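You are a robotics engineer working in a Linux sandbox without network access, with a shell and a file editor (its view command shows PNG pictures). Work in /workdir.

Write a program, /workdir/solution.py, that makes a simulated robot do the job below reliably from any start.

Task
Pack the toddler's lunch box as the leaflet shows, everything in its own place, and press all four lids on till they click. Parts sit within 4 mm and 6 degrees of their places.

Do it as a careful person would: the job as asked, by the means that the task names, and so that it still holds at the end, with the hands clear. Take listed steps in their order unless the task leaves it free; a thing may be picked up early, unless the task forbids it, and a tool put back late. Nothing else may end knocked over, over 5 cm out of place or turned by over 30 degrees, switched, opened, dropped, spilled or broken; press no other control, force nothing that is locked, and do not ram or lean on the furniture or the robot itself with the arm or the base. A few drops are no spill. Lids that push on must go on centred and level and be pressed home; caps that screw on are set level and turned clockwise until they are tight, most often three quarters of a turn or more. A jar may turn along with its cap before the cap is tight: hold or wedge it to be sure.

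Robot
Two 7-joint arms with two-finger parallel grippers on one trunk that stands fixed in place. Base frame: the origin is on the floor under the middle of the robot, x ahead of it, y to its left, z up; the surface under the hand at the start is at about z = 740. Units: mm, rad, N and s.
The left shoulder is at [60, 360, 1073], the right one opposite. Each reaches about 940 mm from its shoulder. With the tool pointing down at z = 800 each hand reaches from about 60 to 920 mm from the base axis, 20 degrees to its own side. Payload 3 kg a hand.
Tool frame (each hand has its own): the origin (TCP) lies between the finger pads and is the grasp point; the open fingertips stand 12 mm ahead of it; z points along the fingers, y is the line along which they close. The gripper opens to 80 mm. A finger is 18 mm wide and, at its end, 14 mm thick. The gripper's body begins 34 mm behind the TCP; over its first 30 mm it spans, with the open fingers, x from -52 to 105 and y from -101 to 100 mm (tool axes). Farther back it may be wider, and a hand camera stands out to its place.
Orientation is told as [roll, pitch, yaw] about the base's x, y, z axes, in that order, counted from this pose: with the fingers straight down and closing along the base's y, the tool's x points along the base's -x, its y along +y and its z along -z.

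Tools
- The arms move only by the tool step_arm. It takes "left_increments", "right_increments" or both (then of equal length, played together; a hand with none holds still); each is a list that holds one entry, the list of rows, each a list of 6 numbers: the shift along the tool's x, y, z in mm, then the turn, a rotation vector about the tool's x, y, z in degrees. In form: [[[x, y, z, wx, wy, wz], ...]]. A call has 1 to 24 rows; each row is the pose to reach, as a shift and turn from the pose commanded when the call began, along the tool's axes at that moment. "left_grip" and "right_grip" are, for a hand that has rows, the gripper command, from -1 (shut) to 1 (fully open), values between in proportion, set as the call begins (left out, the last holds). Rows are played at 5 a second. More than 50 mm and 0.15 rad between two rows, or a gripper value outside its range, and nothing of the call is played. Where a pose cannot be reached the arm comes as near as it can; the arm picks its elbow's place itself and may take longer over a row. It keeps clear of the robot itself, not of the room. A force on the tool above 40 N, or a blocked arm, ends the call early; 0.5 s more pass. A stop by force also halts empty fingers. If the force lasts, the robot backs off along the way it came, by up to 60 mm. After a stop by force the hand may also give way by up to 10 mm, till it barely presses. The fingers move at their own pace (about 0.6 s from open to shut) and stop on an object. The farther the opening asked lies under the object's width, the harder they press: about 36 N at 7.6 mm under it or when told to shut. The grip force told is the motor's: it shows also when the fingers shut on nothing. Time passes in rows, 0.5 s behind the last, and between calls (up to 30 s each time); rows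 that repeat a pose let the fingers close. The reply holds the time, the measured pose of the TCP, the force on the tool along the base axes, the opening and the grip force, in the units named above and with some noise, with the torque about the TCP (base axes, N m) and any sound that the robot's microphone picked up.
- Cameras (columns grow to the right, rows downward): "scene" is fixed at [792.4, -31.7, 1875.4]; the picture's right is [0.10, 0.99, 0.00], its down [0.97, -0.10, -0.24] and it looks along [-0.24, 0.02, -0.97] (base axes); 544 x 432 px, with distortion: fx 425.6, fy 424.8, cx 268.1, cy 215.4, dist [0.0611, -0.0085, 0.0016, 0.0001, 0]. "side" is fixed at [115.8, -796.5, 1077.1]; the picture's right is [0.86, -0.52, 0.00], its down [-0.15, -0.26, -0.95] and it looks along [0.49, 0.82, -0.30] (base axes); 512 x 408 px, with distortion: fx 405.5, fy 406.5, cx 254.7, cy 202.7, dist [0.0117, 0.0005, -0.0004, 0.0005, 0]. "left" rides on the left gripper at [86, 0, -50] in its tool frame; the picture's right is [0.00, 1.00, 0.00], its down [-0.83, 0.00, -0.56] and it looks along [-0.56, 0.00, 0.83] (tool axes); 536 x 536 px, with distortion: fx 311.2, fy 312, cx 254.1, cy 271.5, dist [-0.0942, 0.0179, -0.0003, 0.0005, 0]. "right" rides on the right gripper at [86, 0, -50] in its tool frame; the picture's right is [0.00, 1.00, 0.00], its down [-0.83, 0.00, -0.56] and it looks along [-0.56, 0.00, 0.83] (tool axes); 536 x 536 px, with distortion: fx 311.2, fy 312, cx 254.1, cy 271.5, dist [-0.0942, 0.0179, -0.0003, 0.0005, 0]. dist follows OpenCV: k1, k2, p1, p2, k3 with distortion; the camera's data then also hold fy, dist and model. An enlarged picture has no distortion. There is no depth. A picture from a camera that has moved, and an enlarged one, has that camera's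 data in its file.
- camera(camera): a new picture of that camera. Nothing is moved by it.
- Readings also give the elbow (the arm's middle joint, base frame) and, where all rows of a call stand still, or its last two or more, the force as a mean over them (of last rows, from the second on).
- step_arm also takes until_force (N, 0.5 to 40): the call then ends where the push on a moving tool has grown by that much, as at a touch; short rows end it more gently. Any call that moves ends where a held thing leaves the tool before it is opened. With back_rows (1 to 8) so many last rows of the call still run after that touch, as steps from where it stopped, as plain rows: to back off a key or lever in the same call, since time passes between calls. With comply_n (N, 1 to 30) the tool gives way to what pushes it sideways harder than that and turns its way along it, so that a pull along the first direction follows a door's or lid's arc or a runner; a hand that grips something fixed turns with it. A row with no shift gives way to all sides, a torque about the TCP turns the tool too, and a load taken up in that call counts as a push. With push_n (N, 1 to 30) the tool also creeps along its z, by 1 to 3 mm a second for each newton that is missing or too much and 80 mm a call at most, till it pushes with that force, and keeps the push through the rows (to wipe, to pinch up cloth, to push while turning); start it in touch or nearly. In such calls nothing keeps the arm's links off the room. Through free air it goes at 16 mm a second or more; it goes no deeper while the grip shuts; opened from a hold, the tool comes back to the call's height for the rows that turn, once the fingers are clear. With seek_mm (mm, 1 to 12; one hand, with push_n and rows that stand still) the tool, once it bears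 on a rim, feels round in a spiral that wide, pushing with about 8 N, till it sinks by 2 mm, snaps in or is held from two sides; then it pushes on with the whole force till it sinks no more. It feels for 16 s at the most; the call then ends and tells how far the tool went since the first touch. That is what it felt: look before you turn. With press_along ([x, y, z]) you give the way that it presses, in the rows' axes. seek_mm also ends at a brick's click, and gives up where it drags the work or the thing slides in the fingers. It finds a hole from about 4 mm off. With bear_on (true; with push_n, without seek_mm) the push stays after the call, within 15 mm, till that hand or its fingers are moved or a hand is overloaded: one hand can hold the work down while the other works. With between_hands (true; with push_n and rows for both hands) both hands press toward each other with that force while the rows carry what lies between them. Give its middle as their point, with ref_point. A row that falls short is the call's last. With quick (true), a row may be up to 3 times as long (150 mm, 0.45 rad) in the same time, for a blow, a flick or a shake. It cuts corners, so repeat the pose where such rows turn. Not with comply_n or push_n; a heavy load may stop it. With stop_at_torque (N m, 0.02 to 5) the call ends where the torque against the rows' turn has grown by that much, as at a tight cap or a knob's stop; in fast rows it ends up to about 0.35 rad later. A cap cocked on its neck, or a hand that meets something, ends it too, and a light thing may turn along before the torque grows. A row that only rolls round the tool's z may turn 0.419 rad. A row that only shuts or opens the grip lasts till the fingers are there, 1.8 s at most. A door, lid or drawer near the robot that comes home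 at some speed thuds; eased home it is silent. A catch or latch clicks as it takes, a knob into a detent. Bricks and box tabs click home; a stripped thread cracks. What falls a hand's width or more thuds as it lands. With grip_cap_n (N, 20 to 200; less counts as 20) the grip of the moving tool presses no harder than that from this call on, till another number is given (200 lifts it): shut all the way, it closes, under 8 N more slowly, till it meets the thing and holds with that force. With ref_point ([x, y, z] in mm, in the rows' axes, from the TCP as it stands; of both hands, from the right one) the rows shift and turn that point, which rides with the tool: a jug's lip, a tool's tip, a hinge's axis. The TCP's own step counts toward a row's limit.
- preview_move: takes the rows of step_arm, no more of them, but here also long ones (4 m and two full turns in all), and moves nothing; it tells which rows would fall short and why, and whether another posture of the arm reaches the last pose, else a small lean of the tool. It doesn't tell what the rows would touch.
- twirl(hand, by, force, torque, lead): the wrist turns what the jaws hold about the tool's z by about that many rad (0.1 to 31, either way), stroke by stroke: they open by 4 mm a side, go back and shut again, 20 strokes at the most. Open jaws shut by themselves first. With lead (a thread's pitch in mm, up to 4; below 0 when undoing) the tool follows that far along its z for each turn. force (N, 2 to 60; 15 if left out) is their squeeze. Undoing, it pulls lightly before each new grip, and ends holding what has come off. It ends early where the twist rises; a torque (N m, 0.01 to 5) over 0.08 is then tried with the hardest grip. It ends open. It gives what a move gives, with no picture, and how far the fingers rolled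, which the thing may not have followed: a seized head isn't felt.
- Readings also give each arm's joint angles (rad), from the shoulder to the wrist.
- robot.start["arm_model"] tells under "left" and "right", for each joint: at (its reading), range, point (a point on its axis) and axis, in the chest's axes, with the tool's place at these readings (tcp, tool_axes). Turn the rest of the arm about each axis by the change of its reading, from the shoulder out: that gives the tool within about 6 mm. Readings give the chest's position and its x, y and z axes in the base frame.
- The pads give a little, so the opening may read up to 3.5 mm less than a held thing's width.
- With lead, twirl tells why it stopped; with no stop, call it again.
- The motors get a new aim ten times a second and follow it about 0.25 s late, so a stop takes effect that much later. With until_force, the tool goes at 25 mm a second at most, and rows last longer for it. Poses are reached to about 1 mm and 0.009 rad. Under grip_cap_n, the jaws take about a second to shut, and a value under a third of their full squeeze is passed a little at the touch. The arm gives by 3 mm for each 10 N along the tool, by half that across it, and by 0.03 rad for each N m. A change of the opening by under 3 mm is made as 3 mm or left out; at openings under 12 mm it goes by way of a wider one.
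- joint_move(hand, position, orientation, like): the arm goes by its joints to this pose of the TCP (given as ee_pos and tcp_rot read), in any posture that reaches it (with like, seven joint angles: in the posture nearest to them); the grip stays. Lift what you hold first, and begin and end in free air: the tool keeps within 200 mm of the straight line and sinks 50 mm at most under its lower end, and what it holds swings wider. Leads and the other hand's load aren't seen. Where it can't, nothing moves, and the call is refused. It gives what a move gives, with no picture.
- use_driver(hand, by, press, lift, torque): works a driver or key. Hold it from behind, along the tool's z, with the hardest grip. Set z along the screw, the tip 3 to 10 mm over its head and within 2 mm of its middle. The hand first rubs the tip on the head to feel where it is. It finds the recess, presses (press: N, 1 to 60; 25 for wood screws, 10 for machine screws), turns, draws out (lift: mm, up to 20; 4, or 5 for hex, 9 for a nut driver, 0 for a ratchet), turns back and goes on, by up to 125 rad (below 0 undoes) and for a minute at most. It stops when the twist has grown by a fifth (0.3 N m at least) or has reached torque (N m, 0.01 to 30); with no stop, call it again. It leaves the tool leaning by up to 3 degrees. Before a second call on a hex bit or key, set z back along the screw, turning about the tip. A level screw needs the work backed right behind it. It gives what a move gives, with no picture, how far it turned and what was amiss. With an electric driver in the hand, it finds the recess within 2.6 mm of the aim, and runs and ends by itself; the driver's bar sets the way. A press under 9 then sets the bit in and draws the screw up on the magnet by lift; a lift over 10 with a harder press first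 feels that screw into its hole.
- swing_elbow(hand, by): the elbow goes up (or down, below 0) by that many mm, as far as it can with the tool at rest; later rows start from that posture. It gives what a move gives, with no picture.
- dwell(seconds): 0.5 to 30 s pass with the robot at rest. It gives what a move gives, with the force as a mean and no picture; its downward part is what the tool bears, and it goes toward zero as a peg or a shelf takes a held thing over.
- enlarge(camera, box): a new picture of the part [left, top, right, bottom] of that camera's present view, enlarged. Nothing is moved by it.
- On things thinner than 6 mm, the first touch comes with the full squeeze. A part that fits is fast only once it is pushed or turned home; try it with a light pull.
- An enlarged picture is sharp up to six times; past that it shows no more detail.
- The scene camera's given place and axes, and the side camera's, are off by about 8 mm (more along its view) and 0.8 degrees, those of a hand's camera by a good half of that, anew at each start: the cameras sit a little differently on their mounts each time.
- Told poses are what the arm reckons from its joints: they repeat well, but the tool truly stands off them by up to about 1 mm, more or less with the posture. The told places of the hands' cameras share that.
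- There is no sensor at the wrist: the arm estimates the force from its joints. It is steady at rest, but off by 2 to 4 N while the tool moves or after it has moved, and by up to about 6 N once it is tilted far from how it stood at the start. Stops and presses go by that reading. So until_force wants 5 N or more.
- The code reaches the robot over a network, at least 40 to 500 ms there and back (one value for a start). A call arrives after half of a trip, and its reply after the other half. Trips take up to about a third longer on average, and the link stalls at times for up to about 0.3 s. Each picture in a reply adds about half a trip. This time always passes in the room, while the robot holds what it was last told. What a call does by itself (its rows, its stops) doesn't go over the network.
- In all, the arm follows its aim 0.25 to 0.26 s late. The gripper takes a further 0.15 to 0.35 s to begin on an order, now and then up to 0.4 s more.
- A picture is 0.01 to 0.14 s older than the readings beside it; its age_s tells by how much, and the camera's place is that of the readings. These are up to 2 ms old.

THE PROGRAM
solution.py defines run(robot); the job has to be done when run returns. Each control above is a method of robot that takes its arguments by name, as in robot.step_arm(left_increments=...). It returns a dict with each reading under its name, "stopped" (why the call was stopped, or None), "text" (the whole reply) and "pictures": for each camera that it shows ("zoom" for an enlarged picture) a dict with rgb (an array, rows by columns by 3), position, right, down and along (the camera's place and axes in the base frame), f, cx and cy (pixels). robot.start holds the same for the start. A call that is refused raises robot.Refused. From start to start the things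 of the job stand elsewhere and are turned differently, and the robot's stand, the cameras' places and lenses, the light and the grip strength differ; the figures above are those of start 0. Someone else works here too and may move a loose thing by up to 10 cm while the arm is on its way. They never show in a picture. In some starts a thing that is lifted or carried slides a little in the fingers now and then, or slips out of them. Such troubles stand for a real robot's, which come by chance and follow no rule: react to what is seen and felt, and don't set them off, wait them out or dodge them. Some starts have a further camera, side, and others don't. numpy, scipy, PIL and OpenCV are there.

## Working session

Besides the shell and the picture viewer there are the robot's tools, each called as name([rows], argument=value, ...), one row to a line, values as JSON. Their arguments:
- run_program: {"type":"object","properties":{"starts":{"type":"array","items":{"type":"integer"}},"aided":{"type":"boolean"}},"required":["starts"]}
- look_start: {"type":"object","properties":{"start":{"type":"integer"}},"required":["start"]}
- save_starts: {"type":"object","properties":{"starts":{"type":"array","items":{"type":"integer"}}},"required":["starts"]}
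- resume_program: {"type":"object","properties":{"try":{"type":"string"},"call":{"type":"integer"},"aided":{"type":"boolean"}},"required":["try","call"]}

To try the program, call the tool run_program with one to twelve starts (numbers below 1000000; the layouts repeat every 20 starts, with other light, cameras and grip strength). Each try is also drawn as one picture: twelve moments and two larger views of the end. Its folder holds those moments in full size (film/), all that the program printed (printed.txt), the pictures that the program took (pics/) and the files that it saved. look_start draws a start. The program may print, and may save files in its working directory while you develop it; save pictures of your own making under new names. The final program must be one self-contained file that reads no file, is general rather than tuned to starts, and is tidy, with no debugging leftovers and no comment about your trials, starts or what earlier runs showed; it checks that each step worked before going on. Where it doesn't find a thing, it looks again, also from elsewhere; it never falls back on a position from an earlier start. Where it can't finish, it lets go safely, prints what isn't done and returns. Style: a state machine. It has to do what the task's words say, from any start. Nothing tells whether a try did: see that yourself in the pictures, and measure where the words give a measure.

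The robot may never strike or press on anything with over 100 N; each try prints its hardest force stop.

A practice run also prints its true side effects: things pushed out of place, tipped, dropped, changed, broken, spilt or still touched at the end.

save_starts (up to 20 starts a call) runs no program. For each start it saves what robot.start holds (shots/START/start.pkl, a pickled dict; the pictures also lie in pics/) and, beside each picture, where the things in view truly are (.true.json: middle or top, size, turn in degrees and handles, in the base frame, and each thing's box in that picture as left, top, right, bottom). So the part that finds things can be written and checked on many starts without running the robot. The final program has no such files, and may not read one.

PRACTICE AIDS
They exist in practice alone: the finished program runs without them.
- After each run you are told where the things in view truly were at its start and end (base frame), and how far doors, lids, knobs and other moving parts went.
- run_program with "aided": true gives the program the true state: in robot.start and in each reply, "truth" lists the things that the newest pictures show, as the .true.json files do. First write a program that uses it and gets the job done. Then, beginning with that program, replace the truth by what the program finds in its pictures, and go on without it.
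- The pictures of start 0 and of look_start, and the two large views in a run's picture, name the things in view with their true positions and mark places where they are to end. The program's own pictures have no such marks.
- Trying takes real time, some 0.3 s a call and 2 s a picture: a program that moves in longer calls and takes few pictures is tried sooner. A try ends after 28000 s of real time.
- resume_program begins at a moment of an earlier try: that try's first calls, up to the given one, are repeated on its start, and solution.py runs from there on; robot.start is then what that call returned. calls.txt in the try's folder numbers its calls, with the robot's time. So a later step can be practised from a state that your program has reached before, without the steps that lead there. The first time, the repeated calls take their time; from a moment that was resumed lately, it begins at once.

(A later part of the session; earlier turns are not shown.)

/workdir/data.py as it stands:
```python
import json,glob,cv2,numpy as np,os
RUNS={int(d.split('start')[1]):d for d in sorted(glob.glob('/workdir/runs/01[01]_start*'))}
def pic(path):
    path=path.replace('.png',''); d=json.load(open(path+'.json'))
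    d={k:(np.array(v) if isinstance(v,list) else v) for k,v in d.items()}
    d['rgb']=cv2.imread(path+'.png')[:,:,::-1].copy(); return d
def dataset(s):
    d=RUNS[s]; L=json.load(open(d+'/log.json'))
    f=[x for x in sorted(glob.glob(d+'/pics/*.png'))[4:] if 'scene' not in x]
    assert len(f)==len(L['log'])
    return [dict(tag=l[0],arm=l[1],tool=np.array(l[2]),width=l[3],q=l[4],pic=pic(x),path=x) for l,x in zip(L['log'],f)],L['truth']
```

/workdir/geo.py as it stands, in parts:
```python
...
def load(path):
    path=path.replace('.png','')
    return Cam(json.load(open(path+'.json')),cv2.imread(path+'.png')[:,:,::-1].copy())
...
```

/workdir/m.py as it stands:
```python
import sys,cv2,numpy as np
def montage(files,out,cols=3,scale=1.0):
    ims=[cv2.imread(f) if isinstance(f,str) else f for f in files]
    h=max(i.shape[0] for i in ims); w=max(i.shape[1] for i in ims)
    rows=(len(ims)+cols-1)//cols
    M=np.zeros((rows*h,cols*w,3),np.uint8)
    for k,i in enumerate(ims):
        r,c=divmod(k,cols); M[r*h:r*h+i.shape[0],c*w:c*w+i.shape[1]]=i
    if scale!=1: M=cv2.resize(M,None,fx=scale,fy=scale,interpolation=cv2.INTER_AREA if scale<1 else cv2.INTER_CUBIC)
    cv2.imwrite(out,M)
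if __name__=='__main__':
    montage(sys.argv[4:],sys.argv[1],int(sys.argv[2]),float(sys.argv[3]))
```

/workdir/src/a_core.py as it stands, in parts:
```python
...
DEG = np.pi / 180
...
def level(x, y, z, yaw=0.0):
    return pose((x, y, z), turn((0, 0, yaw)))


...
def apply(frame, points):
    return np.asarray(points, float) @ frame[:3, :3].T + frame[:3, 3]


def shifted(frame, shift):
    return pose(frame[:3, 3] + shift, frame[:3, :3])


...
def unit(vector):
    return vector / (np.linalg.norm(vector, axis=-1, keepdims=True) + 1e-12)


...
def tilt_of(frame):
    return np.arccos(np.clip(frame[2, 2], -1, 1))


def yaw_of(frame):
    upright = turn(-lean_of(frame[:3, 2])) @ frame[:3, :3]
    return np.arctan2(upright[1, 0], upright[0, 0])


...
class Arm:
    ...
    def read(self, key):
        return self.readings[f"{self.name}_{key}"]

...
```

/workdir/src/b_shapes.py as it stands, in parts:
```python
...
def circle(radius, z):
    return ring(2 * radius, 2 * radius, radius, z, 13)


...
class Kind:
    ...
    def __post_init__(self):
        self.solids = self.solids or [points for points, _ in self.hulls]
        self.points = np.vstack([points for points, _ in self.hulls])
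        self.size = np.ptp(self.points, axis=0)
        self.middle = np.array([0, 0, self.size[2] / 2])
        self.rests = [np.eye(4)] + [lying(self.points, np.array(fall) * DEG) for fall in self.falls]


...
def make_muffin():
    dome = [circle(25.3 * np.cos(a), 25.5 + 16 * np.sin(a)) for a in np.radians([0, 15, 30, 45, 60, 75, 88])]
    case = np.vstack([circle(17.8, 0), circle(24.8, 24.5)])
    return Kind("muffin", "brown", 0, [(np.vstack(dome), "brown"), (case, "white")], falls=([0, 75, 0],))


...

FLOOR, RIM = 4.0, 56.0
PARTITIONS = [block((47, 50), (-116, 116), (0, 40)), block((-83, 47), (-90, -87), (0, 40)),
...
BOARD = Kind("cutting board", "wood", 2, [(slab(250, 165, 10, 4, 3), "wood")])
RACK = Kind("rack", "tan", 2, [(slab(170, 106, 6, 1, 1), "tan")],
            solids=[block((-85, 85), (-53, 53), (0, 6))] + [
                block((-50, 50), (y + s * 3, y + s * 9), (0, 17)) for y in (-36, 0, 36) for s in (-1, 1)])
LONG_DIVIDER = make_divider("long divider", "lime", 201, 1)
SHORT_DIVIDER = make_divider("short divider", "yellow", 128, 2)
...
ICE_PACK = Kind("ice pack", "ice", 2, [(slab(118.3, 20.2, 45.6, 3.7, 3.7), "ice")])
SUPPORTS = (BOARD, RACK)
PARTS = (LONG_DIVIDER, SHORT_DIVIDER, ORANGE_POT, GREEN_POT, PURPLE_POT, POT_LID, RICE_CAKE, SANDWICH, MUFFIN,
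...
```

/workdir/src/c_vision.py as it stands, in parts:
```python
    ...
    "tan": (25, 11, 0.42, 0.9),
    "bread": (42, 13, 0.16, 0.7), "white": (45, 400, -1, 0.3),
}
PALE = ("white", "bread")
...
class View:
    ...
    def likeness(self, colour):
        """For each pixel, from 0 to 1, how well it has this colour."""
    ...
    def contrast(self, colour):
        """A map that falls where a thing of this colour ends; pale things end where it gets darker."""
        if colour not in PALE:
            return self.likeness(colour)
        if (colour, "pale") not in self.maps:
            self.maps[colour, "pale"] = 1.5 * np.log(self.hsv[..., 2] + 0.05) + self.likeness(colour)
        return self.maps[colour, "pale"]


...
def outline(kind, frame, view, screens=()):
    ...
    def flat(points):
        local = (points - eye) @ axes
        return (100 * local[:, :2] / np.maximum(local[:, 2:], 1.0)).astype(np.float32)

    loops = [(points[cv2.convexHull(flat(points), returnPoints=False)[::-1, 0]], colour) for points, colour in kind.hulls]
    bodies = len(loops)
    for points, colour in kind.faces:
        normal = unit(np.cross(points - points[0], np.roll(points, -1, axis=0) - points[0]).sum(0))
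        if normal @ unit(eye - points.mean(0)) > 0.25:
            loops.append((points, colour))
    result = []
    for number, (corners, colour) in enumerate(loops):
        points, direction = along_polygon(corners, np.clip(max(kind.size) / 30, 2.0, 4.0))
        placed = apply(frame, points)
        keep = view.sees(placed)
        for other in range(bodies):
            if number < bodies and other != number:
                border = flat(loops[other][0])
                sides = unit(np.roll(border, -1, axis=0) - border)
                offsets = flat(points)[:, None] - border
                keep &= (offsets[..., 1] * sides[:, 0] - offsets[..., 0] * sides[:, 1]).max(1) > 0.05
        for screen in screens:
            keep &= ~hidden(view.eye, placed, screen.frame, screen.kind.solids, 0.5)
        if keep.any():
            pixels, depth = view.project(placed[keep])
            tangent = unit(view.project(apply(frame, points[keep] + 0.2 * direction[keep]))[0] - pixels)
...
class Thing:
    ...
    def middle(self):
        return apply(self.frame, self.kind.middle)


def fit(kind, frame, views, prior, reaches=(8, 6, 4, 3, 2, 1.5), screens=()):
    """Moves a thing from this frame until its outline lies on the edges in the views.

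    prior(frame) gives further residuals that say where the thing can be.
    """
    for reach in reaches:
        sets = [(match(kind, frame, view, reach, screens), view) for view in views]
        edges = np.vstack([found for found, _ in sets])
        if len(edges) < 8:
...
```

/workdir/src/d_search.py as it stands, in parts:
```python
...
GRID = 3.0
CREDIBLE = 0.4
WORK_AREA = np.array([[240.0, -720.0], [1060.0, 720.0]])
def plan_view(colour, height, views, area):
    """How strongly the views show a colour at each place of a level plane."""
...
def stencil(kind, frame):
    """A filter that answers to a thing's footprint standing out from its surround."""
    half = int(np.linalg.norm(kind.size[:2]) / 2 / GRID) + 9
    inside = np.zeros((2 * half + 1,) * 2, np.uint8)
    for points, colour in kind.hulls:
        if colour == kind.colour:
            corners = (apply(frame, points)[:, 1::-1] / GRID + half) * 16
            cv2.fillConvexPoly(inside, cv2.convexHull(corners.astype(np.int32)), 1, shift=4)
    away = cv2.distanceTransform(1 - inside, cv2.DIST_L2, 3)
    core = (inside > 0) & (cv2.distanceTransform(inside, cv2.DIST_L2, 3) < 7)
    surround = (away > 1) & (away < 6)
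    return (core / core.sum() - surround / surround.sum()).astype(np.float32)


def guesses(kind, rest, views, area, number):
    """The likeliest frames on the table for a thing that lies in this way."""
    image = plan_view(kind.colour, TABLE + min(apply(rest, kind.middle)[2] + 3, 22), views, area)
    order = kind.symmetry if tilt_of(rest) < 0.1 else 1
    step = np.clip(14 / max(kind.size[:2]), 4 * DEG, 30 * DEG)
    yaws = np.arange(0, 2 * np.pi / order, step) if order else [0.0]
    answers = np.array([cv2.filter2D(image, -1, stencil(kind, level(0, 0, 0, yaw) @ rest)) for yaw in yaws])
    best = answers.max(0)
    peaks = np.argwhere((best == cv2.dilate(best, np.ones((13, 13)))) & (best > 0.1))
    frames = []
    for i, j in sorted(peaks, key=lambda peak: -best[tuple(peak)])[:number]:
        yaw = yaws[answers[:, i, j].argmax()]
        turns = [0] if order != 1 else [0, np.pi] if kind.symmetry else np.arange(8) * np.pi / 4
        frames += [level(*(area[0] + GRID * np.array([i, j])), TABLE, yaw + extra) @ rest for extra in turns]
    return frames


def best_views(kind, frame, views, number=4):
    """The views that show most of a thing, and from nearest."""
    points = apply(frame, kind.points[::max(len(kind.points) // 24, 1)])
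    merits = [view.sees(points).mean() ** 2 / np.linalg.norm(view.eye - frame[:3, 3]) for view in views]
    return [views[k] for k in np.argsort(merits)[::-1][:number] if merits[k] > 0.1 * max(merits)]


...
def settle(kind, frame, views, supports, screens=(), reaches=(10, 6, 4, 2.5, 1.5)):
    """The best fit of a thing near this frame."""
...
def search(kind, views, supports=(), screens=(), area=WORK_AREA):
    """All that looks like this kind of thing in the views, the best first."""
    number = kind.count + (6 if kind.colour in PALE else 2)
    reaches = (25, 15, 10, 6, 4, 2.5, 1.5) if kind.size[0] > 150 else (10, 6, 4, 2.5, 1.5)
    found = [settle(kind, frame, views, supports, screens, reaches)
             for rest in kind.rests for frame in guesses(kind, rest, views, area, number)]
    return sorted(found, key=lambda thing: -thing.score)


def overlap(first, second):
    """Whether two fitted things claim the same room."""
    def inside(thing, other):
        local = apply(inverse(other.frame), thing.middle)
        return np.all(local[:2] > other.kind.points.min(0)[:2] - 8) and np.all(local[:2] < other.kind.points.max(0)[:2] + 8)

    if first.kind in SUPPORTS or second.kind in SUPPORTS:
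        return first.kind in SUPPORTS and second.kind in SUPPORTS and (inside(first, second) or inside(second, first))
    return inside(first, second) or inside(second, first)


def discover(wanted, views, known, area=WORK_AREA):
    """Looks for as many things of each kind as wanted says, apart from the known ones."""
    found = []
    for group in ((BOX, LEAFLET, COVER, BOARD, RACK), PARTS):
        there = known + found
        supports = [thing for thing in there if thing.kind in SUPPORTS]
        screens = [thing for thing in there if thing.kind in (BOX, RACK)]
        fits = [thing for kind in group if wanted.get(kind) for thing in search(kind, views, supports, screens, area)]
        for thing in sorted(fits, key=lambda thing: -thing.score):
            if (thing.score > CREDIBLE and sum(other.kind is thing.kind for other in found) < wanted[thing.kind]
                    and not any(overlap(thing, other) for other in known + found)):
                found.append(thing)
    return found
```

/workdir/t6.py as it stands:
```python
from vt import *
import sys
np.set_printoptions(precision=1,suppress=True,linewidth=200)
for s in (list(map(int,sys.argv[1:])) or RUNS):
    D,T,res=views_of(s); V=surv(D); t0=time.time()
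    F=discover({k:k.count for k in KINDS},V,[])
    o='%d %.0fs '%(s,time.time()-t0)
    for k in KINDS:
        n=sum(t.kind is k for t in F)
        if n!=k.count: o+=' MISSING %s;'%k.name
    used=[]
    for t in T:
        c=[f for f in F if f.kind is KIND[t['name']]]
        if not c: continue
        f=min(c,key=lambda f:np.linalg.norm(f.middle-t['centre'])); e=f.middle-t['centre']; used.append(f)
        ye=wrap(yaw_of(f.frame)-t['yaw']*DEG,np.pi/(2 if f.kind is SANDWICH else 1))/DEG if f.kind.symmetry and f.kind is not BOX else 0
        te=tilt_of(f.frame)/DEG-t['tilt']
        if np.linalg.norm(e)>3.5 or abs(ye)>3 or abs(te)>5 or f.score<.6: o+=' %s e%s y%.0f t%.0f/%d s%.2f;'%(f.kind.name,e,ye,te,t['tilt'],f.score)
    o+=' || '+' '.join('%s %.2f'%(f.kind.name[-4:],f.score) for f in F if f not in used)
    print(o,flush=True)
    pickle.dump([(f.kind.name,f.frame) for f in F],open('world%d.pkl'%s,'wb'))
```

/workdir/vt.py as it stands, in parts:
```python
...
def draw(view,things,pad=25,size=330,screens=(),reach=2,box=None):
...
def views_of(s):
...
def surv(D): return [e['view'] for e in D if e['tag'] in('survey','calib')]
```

View /workdir/a.png

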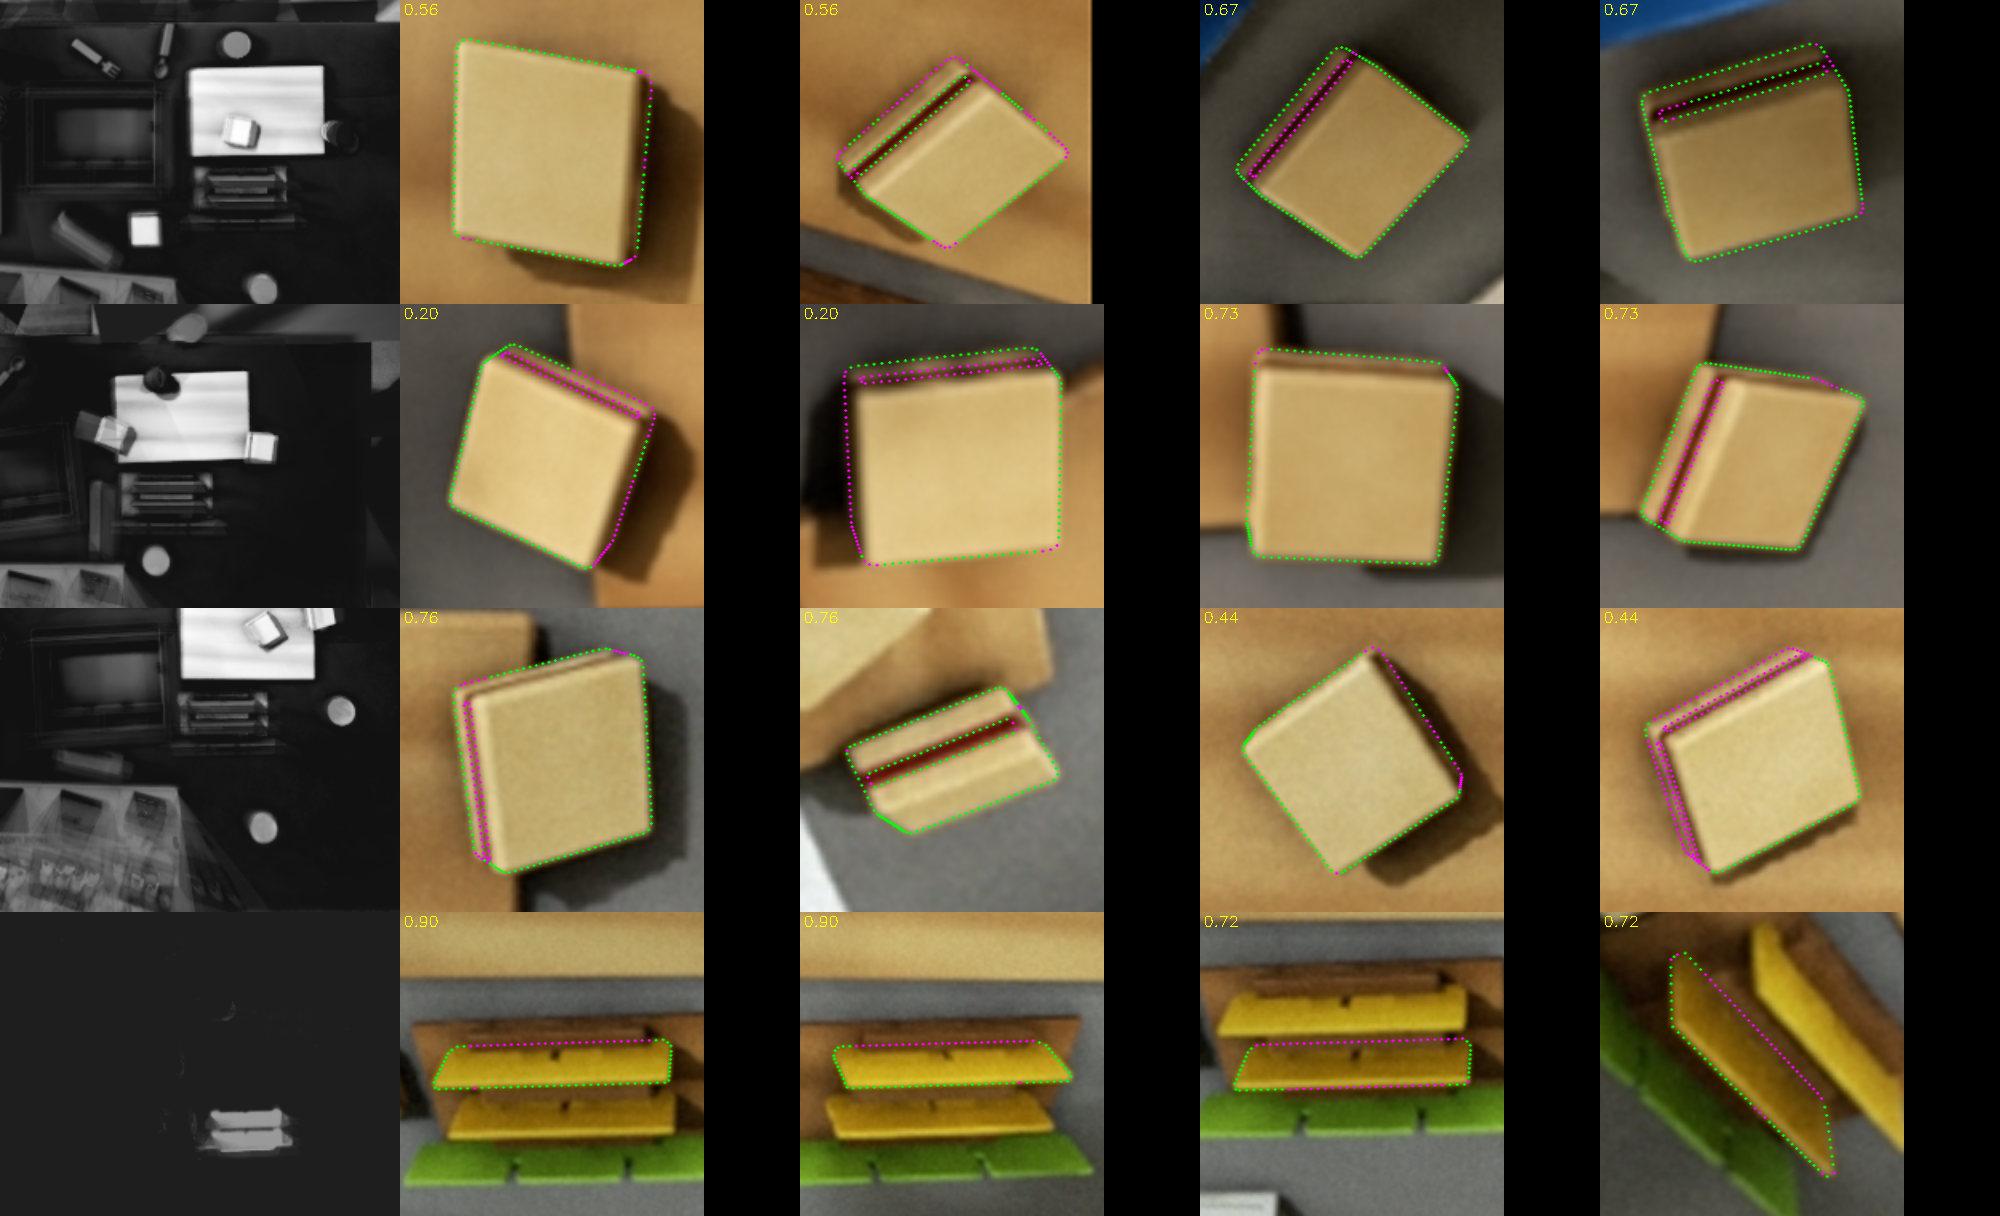

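```bash
cd /workdir && python3 - <<'EOF'
s=open('src/c_vision.py').read()
s=s.replace('"bread": (42, 13, 0.16, 0.7)','"bread": (48, 10, 0.16, 0.7)')
s=s.replace("""            self.maps[colour, "pale"] = 1.5 * np.log(self.hsv[..., 2] + 0.05) + self.likeness(colour)""",
"""            self.maps[colour, "pale"] = 0.8 * np.log(self.image[..., 1:] + 12).sum(2) + 0.8 * self.likeness(colour)""")
s=s.replace("""        if normal @ unit(eye - points.mean(0)) > 0.25:
            loops.append((points, colour))""","""        seen = flat(points) * view.focal[0] / 100
        if normal @ (eye - points.mean(0)) > 0 and cv2.contourArea(seen) > 1.8 * cv2.arcLength(seen, True):
            loops.append((points, colour))""").replace("seen = flat(points) * view.focal[0] / 100","seen = flat(points) * np.float32(view.focal[0] / 100)")
open('src/c_vision.py','w').write(s)
s=open('src/d_search.py').read()
s=s.replace("np.ones((13, 13))","np.ones((9, 9))").replace("(6 if kind.colour in PALE else 2)","(7 if kind.colour in PALE else 3)")
open('src/d_search.py','w').write(s)
EOF
cat > t7.py <<'EOF'
from vt import *
ims=[]
for s,k,name in [(23,MUFFIN,'mini muffin'),(26,MUFFIN,'mini muffin'),(20,MUFFIN,'mini muffin')]:
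    D,T,res=views_of(s); V=surv(D)
    sup=[Thing(BOARD if n=='cutting board' else RACK,f) for n,f in pickle.load(open('world%d.pkl'%s,'rb')) if n in('cutting board','rack')]
    for t in T:
        if t['name']==name:
            C=[e['view'] for e in D if e['tag']==name]
            th=max([settle(k,level(*t['centre'][:2],740,a)@r,V+C,sup) for a in np.arange(8)*np.pi/4 for r in k.rests],key=lambda t:t.score); print(s,t,th.score,th.middle,tilt_of(th.frame)/DEG)
            ims+=[draw(v,[th],size=400) for v in best_views(k,th.frame,V+C,5)]
montage(ims,'a.png',5)
EOF
python3 t7.py
```

```text
23 {'name': 'mini muffin', 'centre': [472.0, 272.0, 762.0], 'size': [50.0, 50.0, 41.0], 'yaw': 46.0, 'tilt': 76, 'foot_top_z': [729.0, 795.0]} 0.9255676770550442 [471.76643527 270.91749502 762.65985465] 74.99948400575713
26 {'name': 'mini muffin', 'centre': [671.0, 187.0, 763.0], 'size': [50.0, 50.0, 41.0], 'yaw': 171.0, 'tilt': 76, 'foot_top_z': [724.0, 801.0]} 0.5938455375212738 [669.00043114 187.16049457 763.38812275] 75.0058812688585
20 {'name': 'mini muffin', 'centre': [636.0, 508.0, 765.0], 'size': [50.0, 50.0, 41.0], 'yaw': 100.0, 'tilt': 20, 'foot_top_z': [736.0, 794.0]} 0.8560175953706105 [636.08180849 506.45814905 764.70271697] 19.547992523634054
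```

View /workdir/a.png

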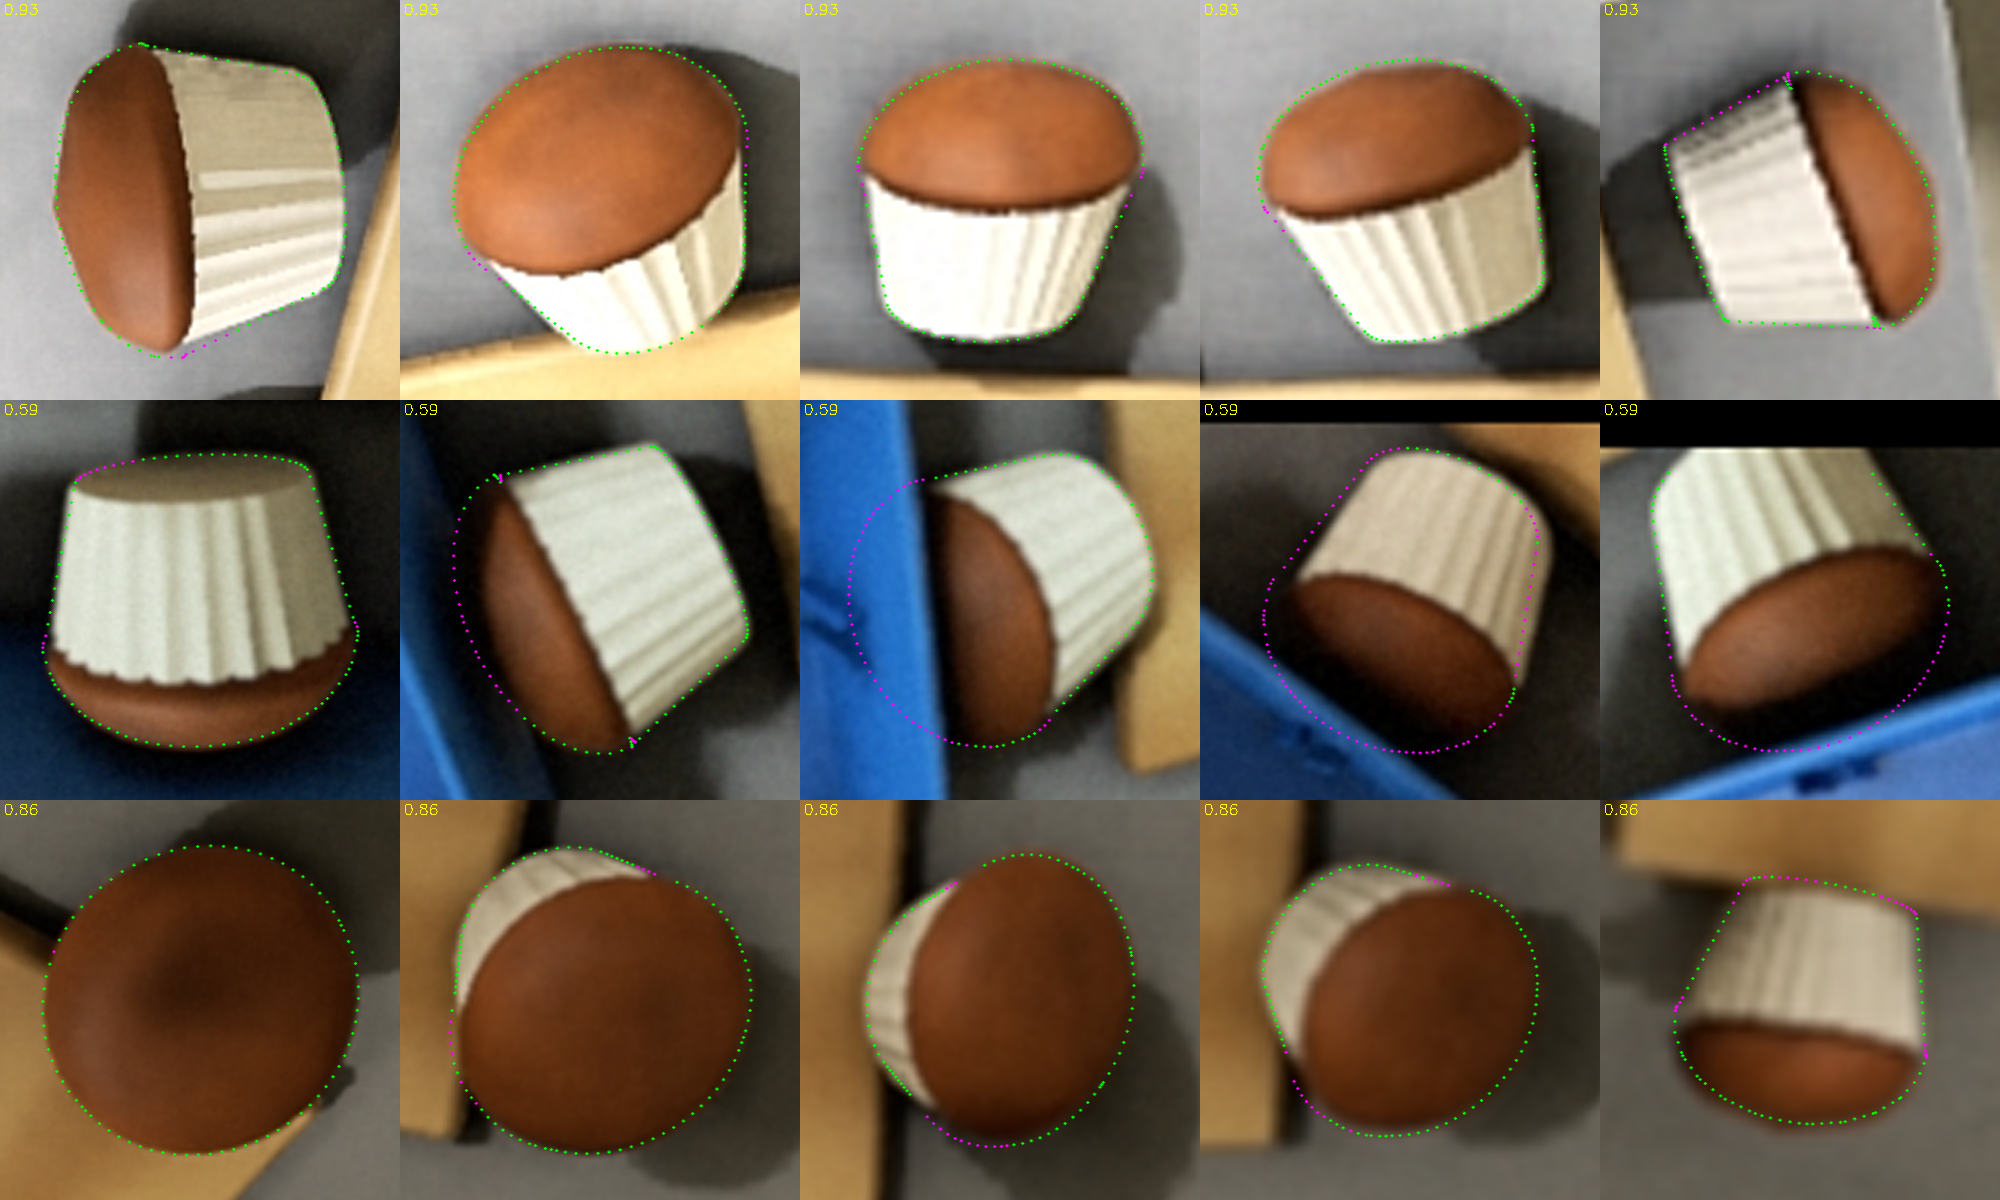

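```bash
cd /workdir && python3 - <<'EOF'
s=open('src/c_vision.py').read()
s=s.replace("""        for other in range(bodies):
            if number < bodies and other != number:
""","""        for other in range(bodies if number < bodies else 0):
            if np.linalg.norm(kind.centres[other] - eye) < np.linalg.norm(kind.centres[number] - eye):
""")
open('src/c_vision.py','w').write(s)
s=open('src/b_shapes.py').read()
s=s.replace("""        self.size = np.ptp""","""        self.centres = [(points.min(0) + points.max(0)) / 2 for points, _ in self.hulls]
        self.size = np.ptp""")
s=s.replace("circle(24.8, 24.5)])","circle(24.3, 25.3)])")
open('src/b_shapes.py','w').write(s)
s=open('src/d_search.py').read()
s=s.replace("""    image = plan_view(kind.colour,""","""    coloured = apply(rest, np.vstack([points for points, colour in kind.hulls if colour == kind.colour]))
    rest = shifted(rest, (coloured.min(0) + coloured.max(0)) * (-0.5, -0.5, 0))
    image = plan_view(kind.colour,""")
open('src/d_search.py','w').write(s)
EOF
python3 t6.py
```

```text
26 21s  MISSING short divider; MISSING muffin; short divider e[-35.5  -0.8  -0.1] y0 t0/0 s0.91; fork e[-1.8  0.3 -0.4] y-1 t0/0 s0.50; || oard 0.83  lid 0.83 flet 0.79 rack 0.55  lid 0.86  lid 0.80
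20 23s  sandwich e[ 185.3 -174.9  -10.1] y13 t0/0 s0.74; ||  lid 1.00 oard 0.93 flet 0.81 rack 0.60  lid 0.88  lid 0.82 wich 0.78
21 20s  ||  lid 0.88 flet 0.78 oard 0.74 rack 0.62  lid 0.87  lid 0.85
22 20s  sandwich e[ 23.6 275.7  -0. ] y11 t0/15 s0.83; rice cake e[-1.9  3.6 -0. ] y0 t0/0 s0.84; ||  lid 0.87 oard 0.67 flet 0.56 rack 0.54  lid 0.82  lid 0.81 wich 0.60
23 20s  sandwich e[-117.2 -351.4    6. ] y-30 t13/0 s0.83; ||  lid 0.91 oard 0.84 flet 0.74 rack 0.57 wich 0.85  lid 0.71  lid 0.69
24 21s  ||  lid 1.00 oard 0.73 flet 0.70 rack 0.60  lid 0.84  lid 0.84
25 21s  ||  lid 0.92 oard 0.83 flet 0.62 rack 0.50  lid 0.77  lid 0.75
27 22s  || oard 0.95  lid 0.95 flet 0.61 rack 0.60  lid 0.85  lid 0.84
28 20s  muffin e[0.8 0.  0.4] y0 t5/0 s0.74; ||  lid 0.99 oard 0.78 flet 0.77 rack 0.49  lid 0.85  lid 0.80
29 21s  fork e[ 1.5 -0.9 -0.2] y0 t0/0 s0.52; ||  lid 0.86 flet 0.65 oard 0.60 rack 0.55  lid 0.85  lid 0.81
31 19s  ||  lid 0.92 oard 0.64 flet 0.64 rack 0.56  lid 0.86  lid 0.84
34 17s  ||  lid 0.94 oard 0.79 flet 0.67 rack 0.58  lid 0.89  lid 0.85
38 17s  sandwich e[-230.3   -7.1   -0. ] y-7 t0/0 s0.73; ||  lid 0.99 oard 0.86 flet 0.73 rack 0.59  lid 0.88  lid 0.83 wich 0.81
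```

```bash
cd /workdir && cat > t7.py <<'EOF'
from vt import *
np.set_printoptions(precision=0,suppress=True,linewidth=200)
ims=[]
for s,k in [(20,SANDWICH),(23,SANDWICH),(38,SANDWICH),(26,MUFFIN),(26,SHORT_DIVIDER)]:
    D,T,res=views_of(s); V=surv(D)
    W=[Thing({'cutting board':BOARD,'rack':RACK,'lunch box':BOX}[n],f) for n,f in pickle.load(open('world%d.pkl'%s,'rb')) if n in('cutting board','rack','lunch box')]
    F=search(k,V,[w for w in W if w.kind is not BOX],[w for w in W if w.kind is not BOARD])
    print(s,' | '.join('%s %.2f/%d'%(t.middle,t.score,t.seen) for t in F[:6]))
    ims+=[draw(best_views(k,th.frame,V)[0],[th],size=300) for th in F[:5]]
montage(ims,'a.png',5)
EOF
python3 t7.py
```

```text
20 [299. 249. 751.] 0.78/68 | [819. 151. 751.] 0.74/467 | [633. 325. 761.] 0.74/464 | [925. -50. 751.] 0.33/467 | [927. 376. 751.] 0.31/467 | [ 516. -435.  751.] 0.30/419
23 [301. 152. 751.] 0.85/50 | [488.  98. 757.] 0.83/464 | [605. 449. 751.] 0.72/460 | [934. -63. 751.] 0.29/470 | [532. 230. 761.] 0.27/465 | [532. 331. 761.] 0.26/465
38 [309. 194. 751.] 0.81/58 | [569. 494. 751.] 0.73/270 | [800. 500. 751.] 0.69/465 | [456. 595. 751.] 0.46/204 | [ 693. -284.  751.] 0.34/464 | [718. 351. 761.] 0.29/463
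26 [670. 187. 763.] 0.64/370 | [670. 187. 763.] 0.64/371 | [ 719. -125.  761.] 0.27/392 | [ 714. -120.  763.] 0.26/495 | [731. 352. 765.] 0.25/511 | [735. 324. 767.] 0.25/547
26 [767. 340. 764.] 0.91/198 | [810. 363. 764.] 0.27/224 | [800. 330. 764.] 0.24/244 | [797. 401. 764.] 0.19/306 | [827. 317. 764.] 0.09/267
```

View /workdir/a.png

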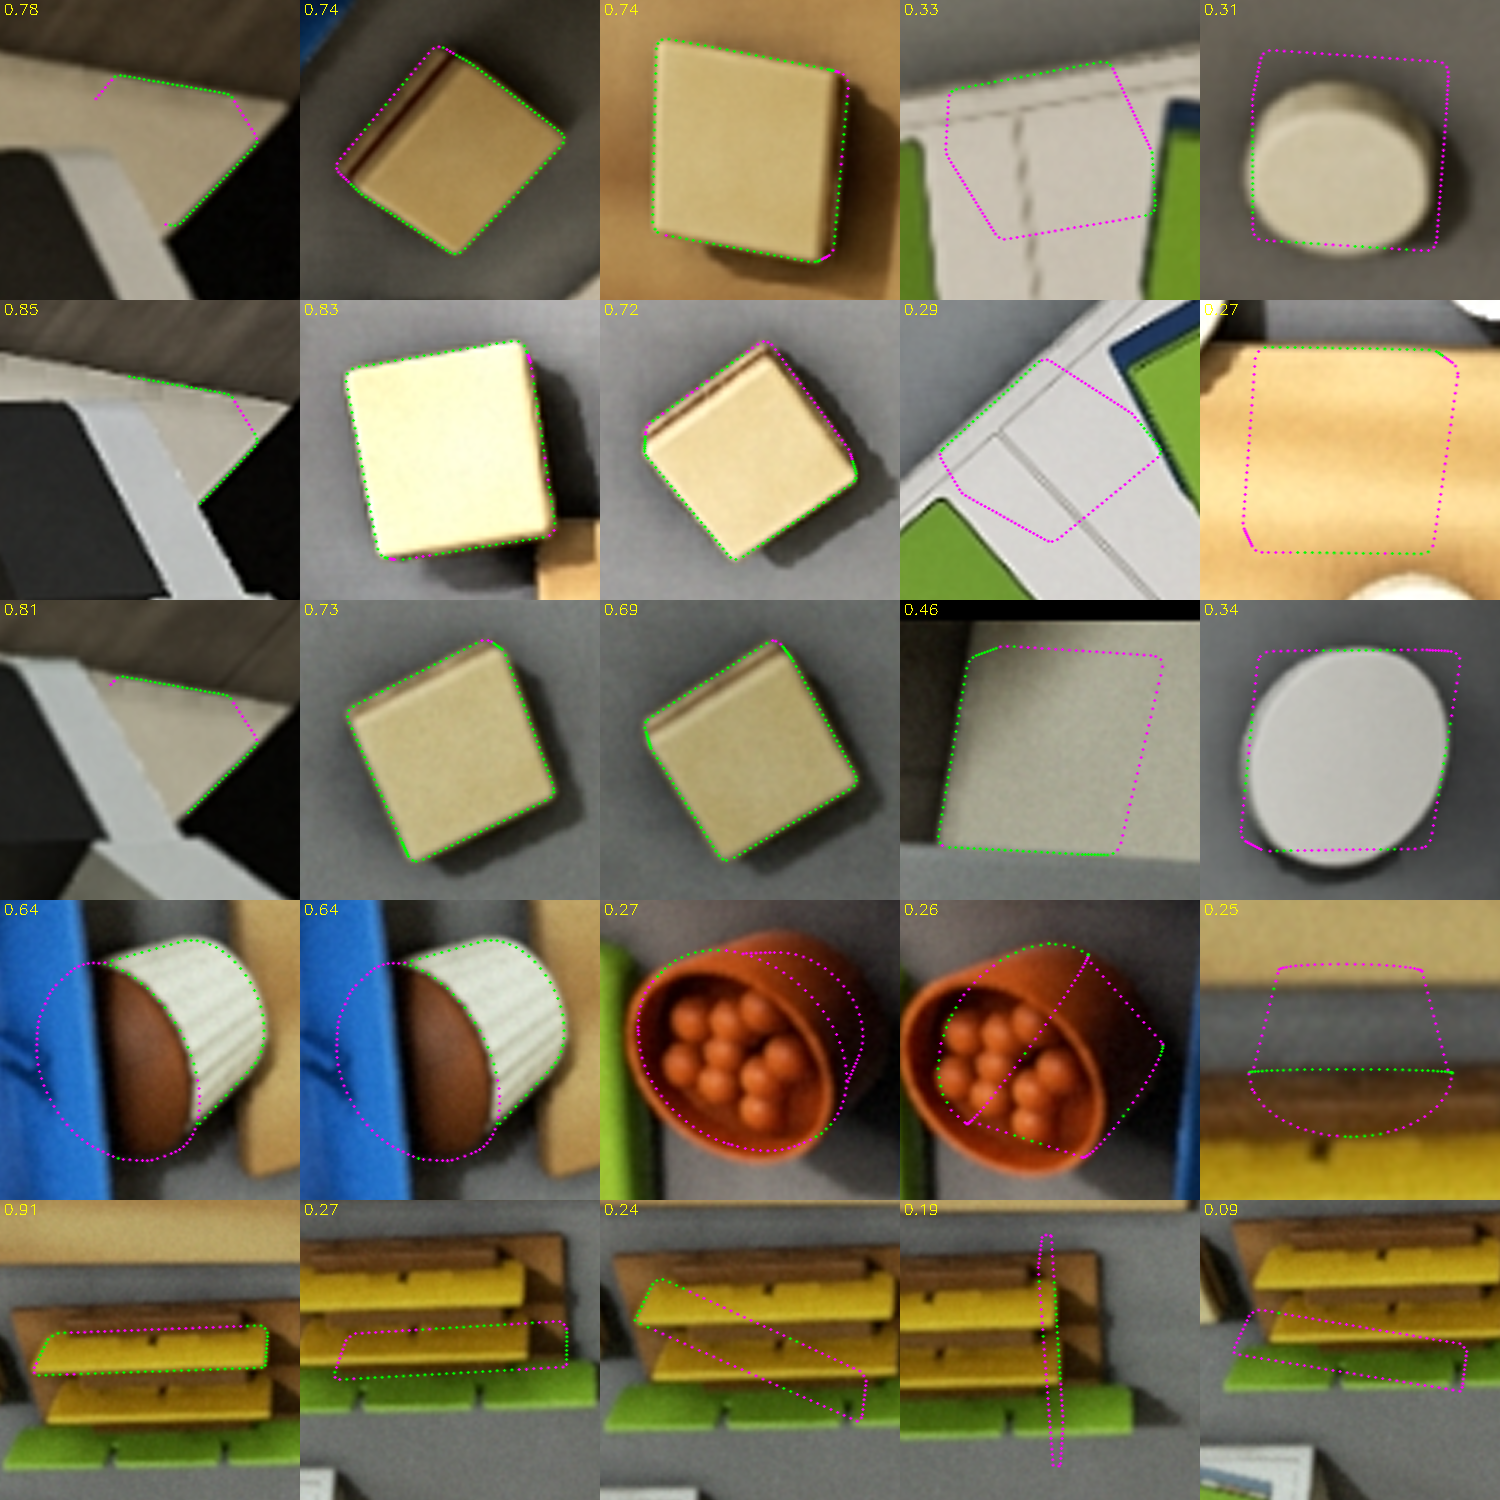

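```bash
cd /workdir && python3 - <<'EOF'
s=open('src/d_search.py').read()
s=s.replace("""    away = cv2.distanceTransform(1 - inside, cv2.DIST_L2, 3)
""","""    smear = int((0.55 * kind.size[2] - kind.size[1]) / 2 / GRID)
    if smear > 0:
        inside = cv2.dilate(inside, cv2.getStructuringElement(cv2.MORPH_ELLIPSE, (2 * smear + 1,) * 2))
    away = cv2.distanceTransform(1 - inside, cv2.DIST_L2, 3)
""")
a=s.index("    def inside(thing, other)"); b=s.index("def discover")
s=s[:a]+'''    def inside(thing, other):
        return cv2.pointPolygonTest(other.footprint, tuple(map(float, thing.middle[:2])), True) > -6

    return (first.kind in SUPPORTS) == (second.kind in SUPPORTS) and (inside(first, second) or inside(second, first))


'''+s[b:]
s=s.replace("key=lambda thing: -thing.score","key=lambda thing: -thing.trust").replace("thing.score > CREDIBLE","thing.trust > CREDIBLE").replace("CREDIBLE = 0.4","CREDIBLE = 0.38")
open('src/d_search.py','w').write(s)
s=open('src/c_vision.py').read()
s=s.replace('''        return apply(self.frame, self.kind.middle)
''','''        return apply(self.frame, self.kind.middle)

    @property
    def footprint(self):
        return cv2.convexHull(apply(self.frame, self.kind.points)[:, :2].astype(np.float32))

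    @property
    def trust(self):
        """The score, less where little of the outline was in view."""
        return self.score * self.seen / (self.seen + 60)
''')
open('src/c_vision.py','w').write(s)
EOF
python3 t6.py
```

```text
26 19s  MISSING short divider; short divider e[-36.1  -0.8   0. ] y-0 t0/0 s0.91; fork e[-1.8  0.3 -0.4] y-1 t0/0 s0.50; || oard 0.83  lid 0.83 flet 0.79 rack 0.55  lid 0.86  lid 0.80
20 17s  ||  lid 1.00 oard 0.93 flet 0.81 rack 0.60  lid 0.88  lid 0.82
21 17s  ||  lid 0.88 flet 0.78 oard 0.74 rack 0.62  lid 0.87  lid 0.85
22 16s  MISSING sandwich; sandwich e[ 23.6 275.7  -0. ] y11 t0/15 s0.83; rice cake e[-1.9  3.6 -0. ] y0 t0/0 s0.84; ||  lid 0.87 oard 0.67 flet 0.56 rack 0.54  lid 0.82  lid 0.81
23 16s  ||  lid 0.91 oard 0.84 flet 0.74 rack 0.57  lid 0.71  lid 0.69
24 17s  ||  lid 1.00 oard 0.73 flet 0.70 rack 0.60  lid 0.84  lid 0.84
25 16s  ||  lid 0.92 oard 0.83 flet 0.62 rack 0.50  lid 0.77  lid 0.75
27 18s  ||  lid 0.95 oard 0.95 flet 0.61 rack 0.60  lid 0.85  lid 0.84
28 16s  muffin e[0.8 0.  0.4] y0 t5/0 s0.74; ||  lid 0.99 oard 0.78 flet 0.77 rack 0.49  lid 0.85  lid 0.80
29 17s  fork e[ 1.5 -0.9 -0.2] y0 t0/0 s0.52; ||  lid 0.86 flet 0.65 oard 0.60 rack 0.55  lid 0.85  lid 0.81
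31 18s  ||  lid 0.92 flet 0.64 oard 0.64 rack 0.56  lid 0.86  lid 0.84
34 16s  ||  lid 0.94 oard 0.79 flet 0.67 rack 0.58  lid 0.89  lid 0.85
38 17s  ||  lid 0.99 oard 0.86 flet 0.73 rack 0.59  lid 0.88  lid 0.83
```

```bash
cd /workdir && cat > t7.py <<'EOF'
from vt import *
np.set_printoptions(precision=0,suppress=True,linewidth=200)
D,T,res=views_of(26); V=surv(D); k=SHORT_DIVIDER
print([(g[:2,3],round(yaw_of(g)/DEG)) for g in guesses(k,k.rests[0],V,WORK_AREA,8)])
P=plan_view(k.colour,761,V,np.array([[700,220],[900,460]]))
ims=[cv2.cvtColor(cv2.resize(np.clip(P*200+30,0,255).astype(np.uint8),None,fx=5,fy=5,interpolation=0),cv2.COLOR_GRAY2BGR)]
ims.append(cv2.cvtColor(cv2.resize(np.clip(stencil(k,level(0,0,0,1.57))*20000+128,0,255).astype(np.uint8),None,fx=5,fy=5,interpolation=0),cv2.COLOR_GRAY2BGR))
v=V[3]; ims.append(cv2.cvtColor((v.likeness('yellow')*255).astype(np.uint8),cv2.COLOR_GRAY2BGR)[50:380,:400]); ims.append(v.raw[50:380,:400,::-1].copy())
montage(ims,'a.png',4)
EOF
python3 t7.py
```

```text
[(array([771., 342.]), 88), (array([816., 354.]), 94)]
```

View /workdir/a.png

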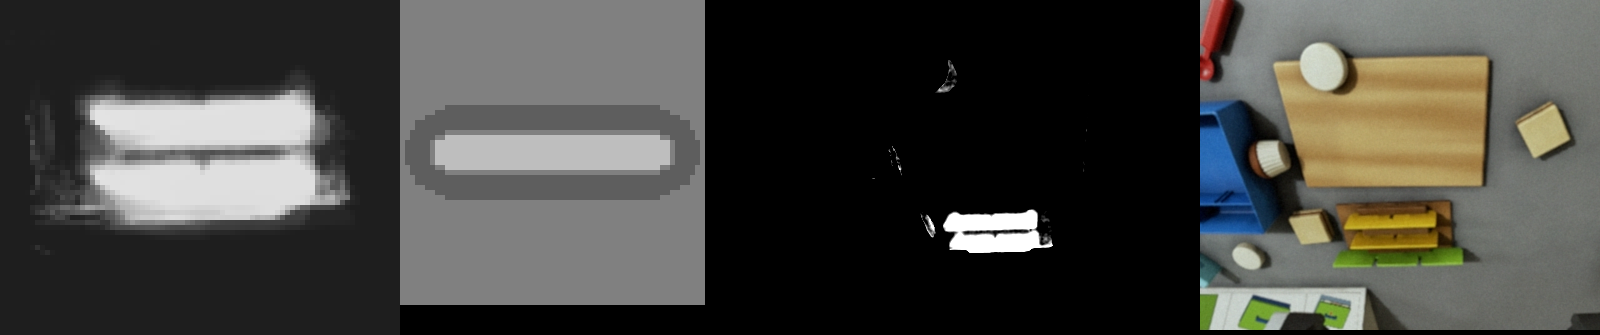

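```bash
cd /workdir && python3 - <<'EOF'
s=open('src/d_search.py').read()
s=s.replace("""    found = [settle(kind, frame, views, supports, screens, reaches)
             for rest in kind.rests for frame in guesses(kind, rest, views, area, number)]
""","""    frames = [frame for rest in kind.rests for frame in guesses(kind, rest, views, area, number)]
    if kind in DIVIDERS:
        frames += [rack.frame @ level(0, y, 0) for rack in supports if rack.kind is RACK for y in SLOTS]
    found = [settle(kind, frame, views, supports, screens, reaches) for frame in frames]
""")
open('src/d_search.py','w').write(s)
s=open('src/b_shapes.py').read()
s=s.replace("FLOOR, RIM = 4.0, 56.0","FLOOR, RIM, SLOTS = 4.0, 56.0, (-36, 0, 36)").replace("for y in (-36, 0, 36) for","for y in SLOTS for")
s=s.replace("SUPPORTS = (BOARD, RACK)","SUPPORTS, DIVIDERS = (BOARD, RACK), (LONG_DIVIDER, SHORT_DIVIDER)")
open('src/b_shapes.py','w').write(s)
EOF
python3 t6.py 26; python3 m.py a.png 4 0.9 runs/007_start0/pics/00[2367]_zoom.png
```

```text
26 21s  fork e[-1.8  0.3 -0.4] y-1 t0/0 s0.50; || oard 0.83  lid 0.83 flet 0.79 rack 0.55  lid 0.86  lid 0.80
```

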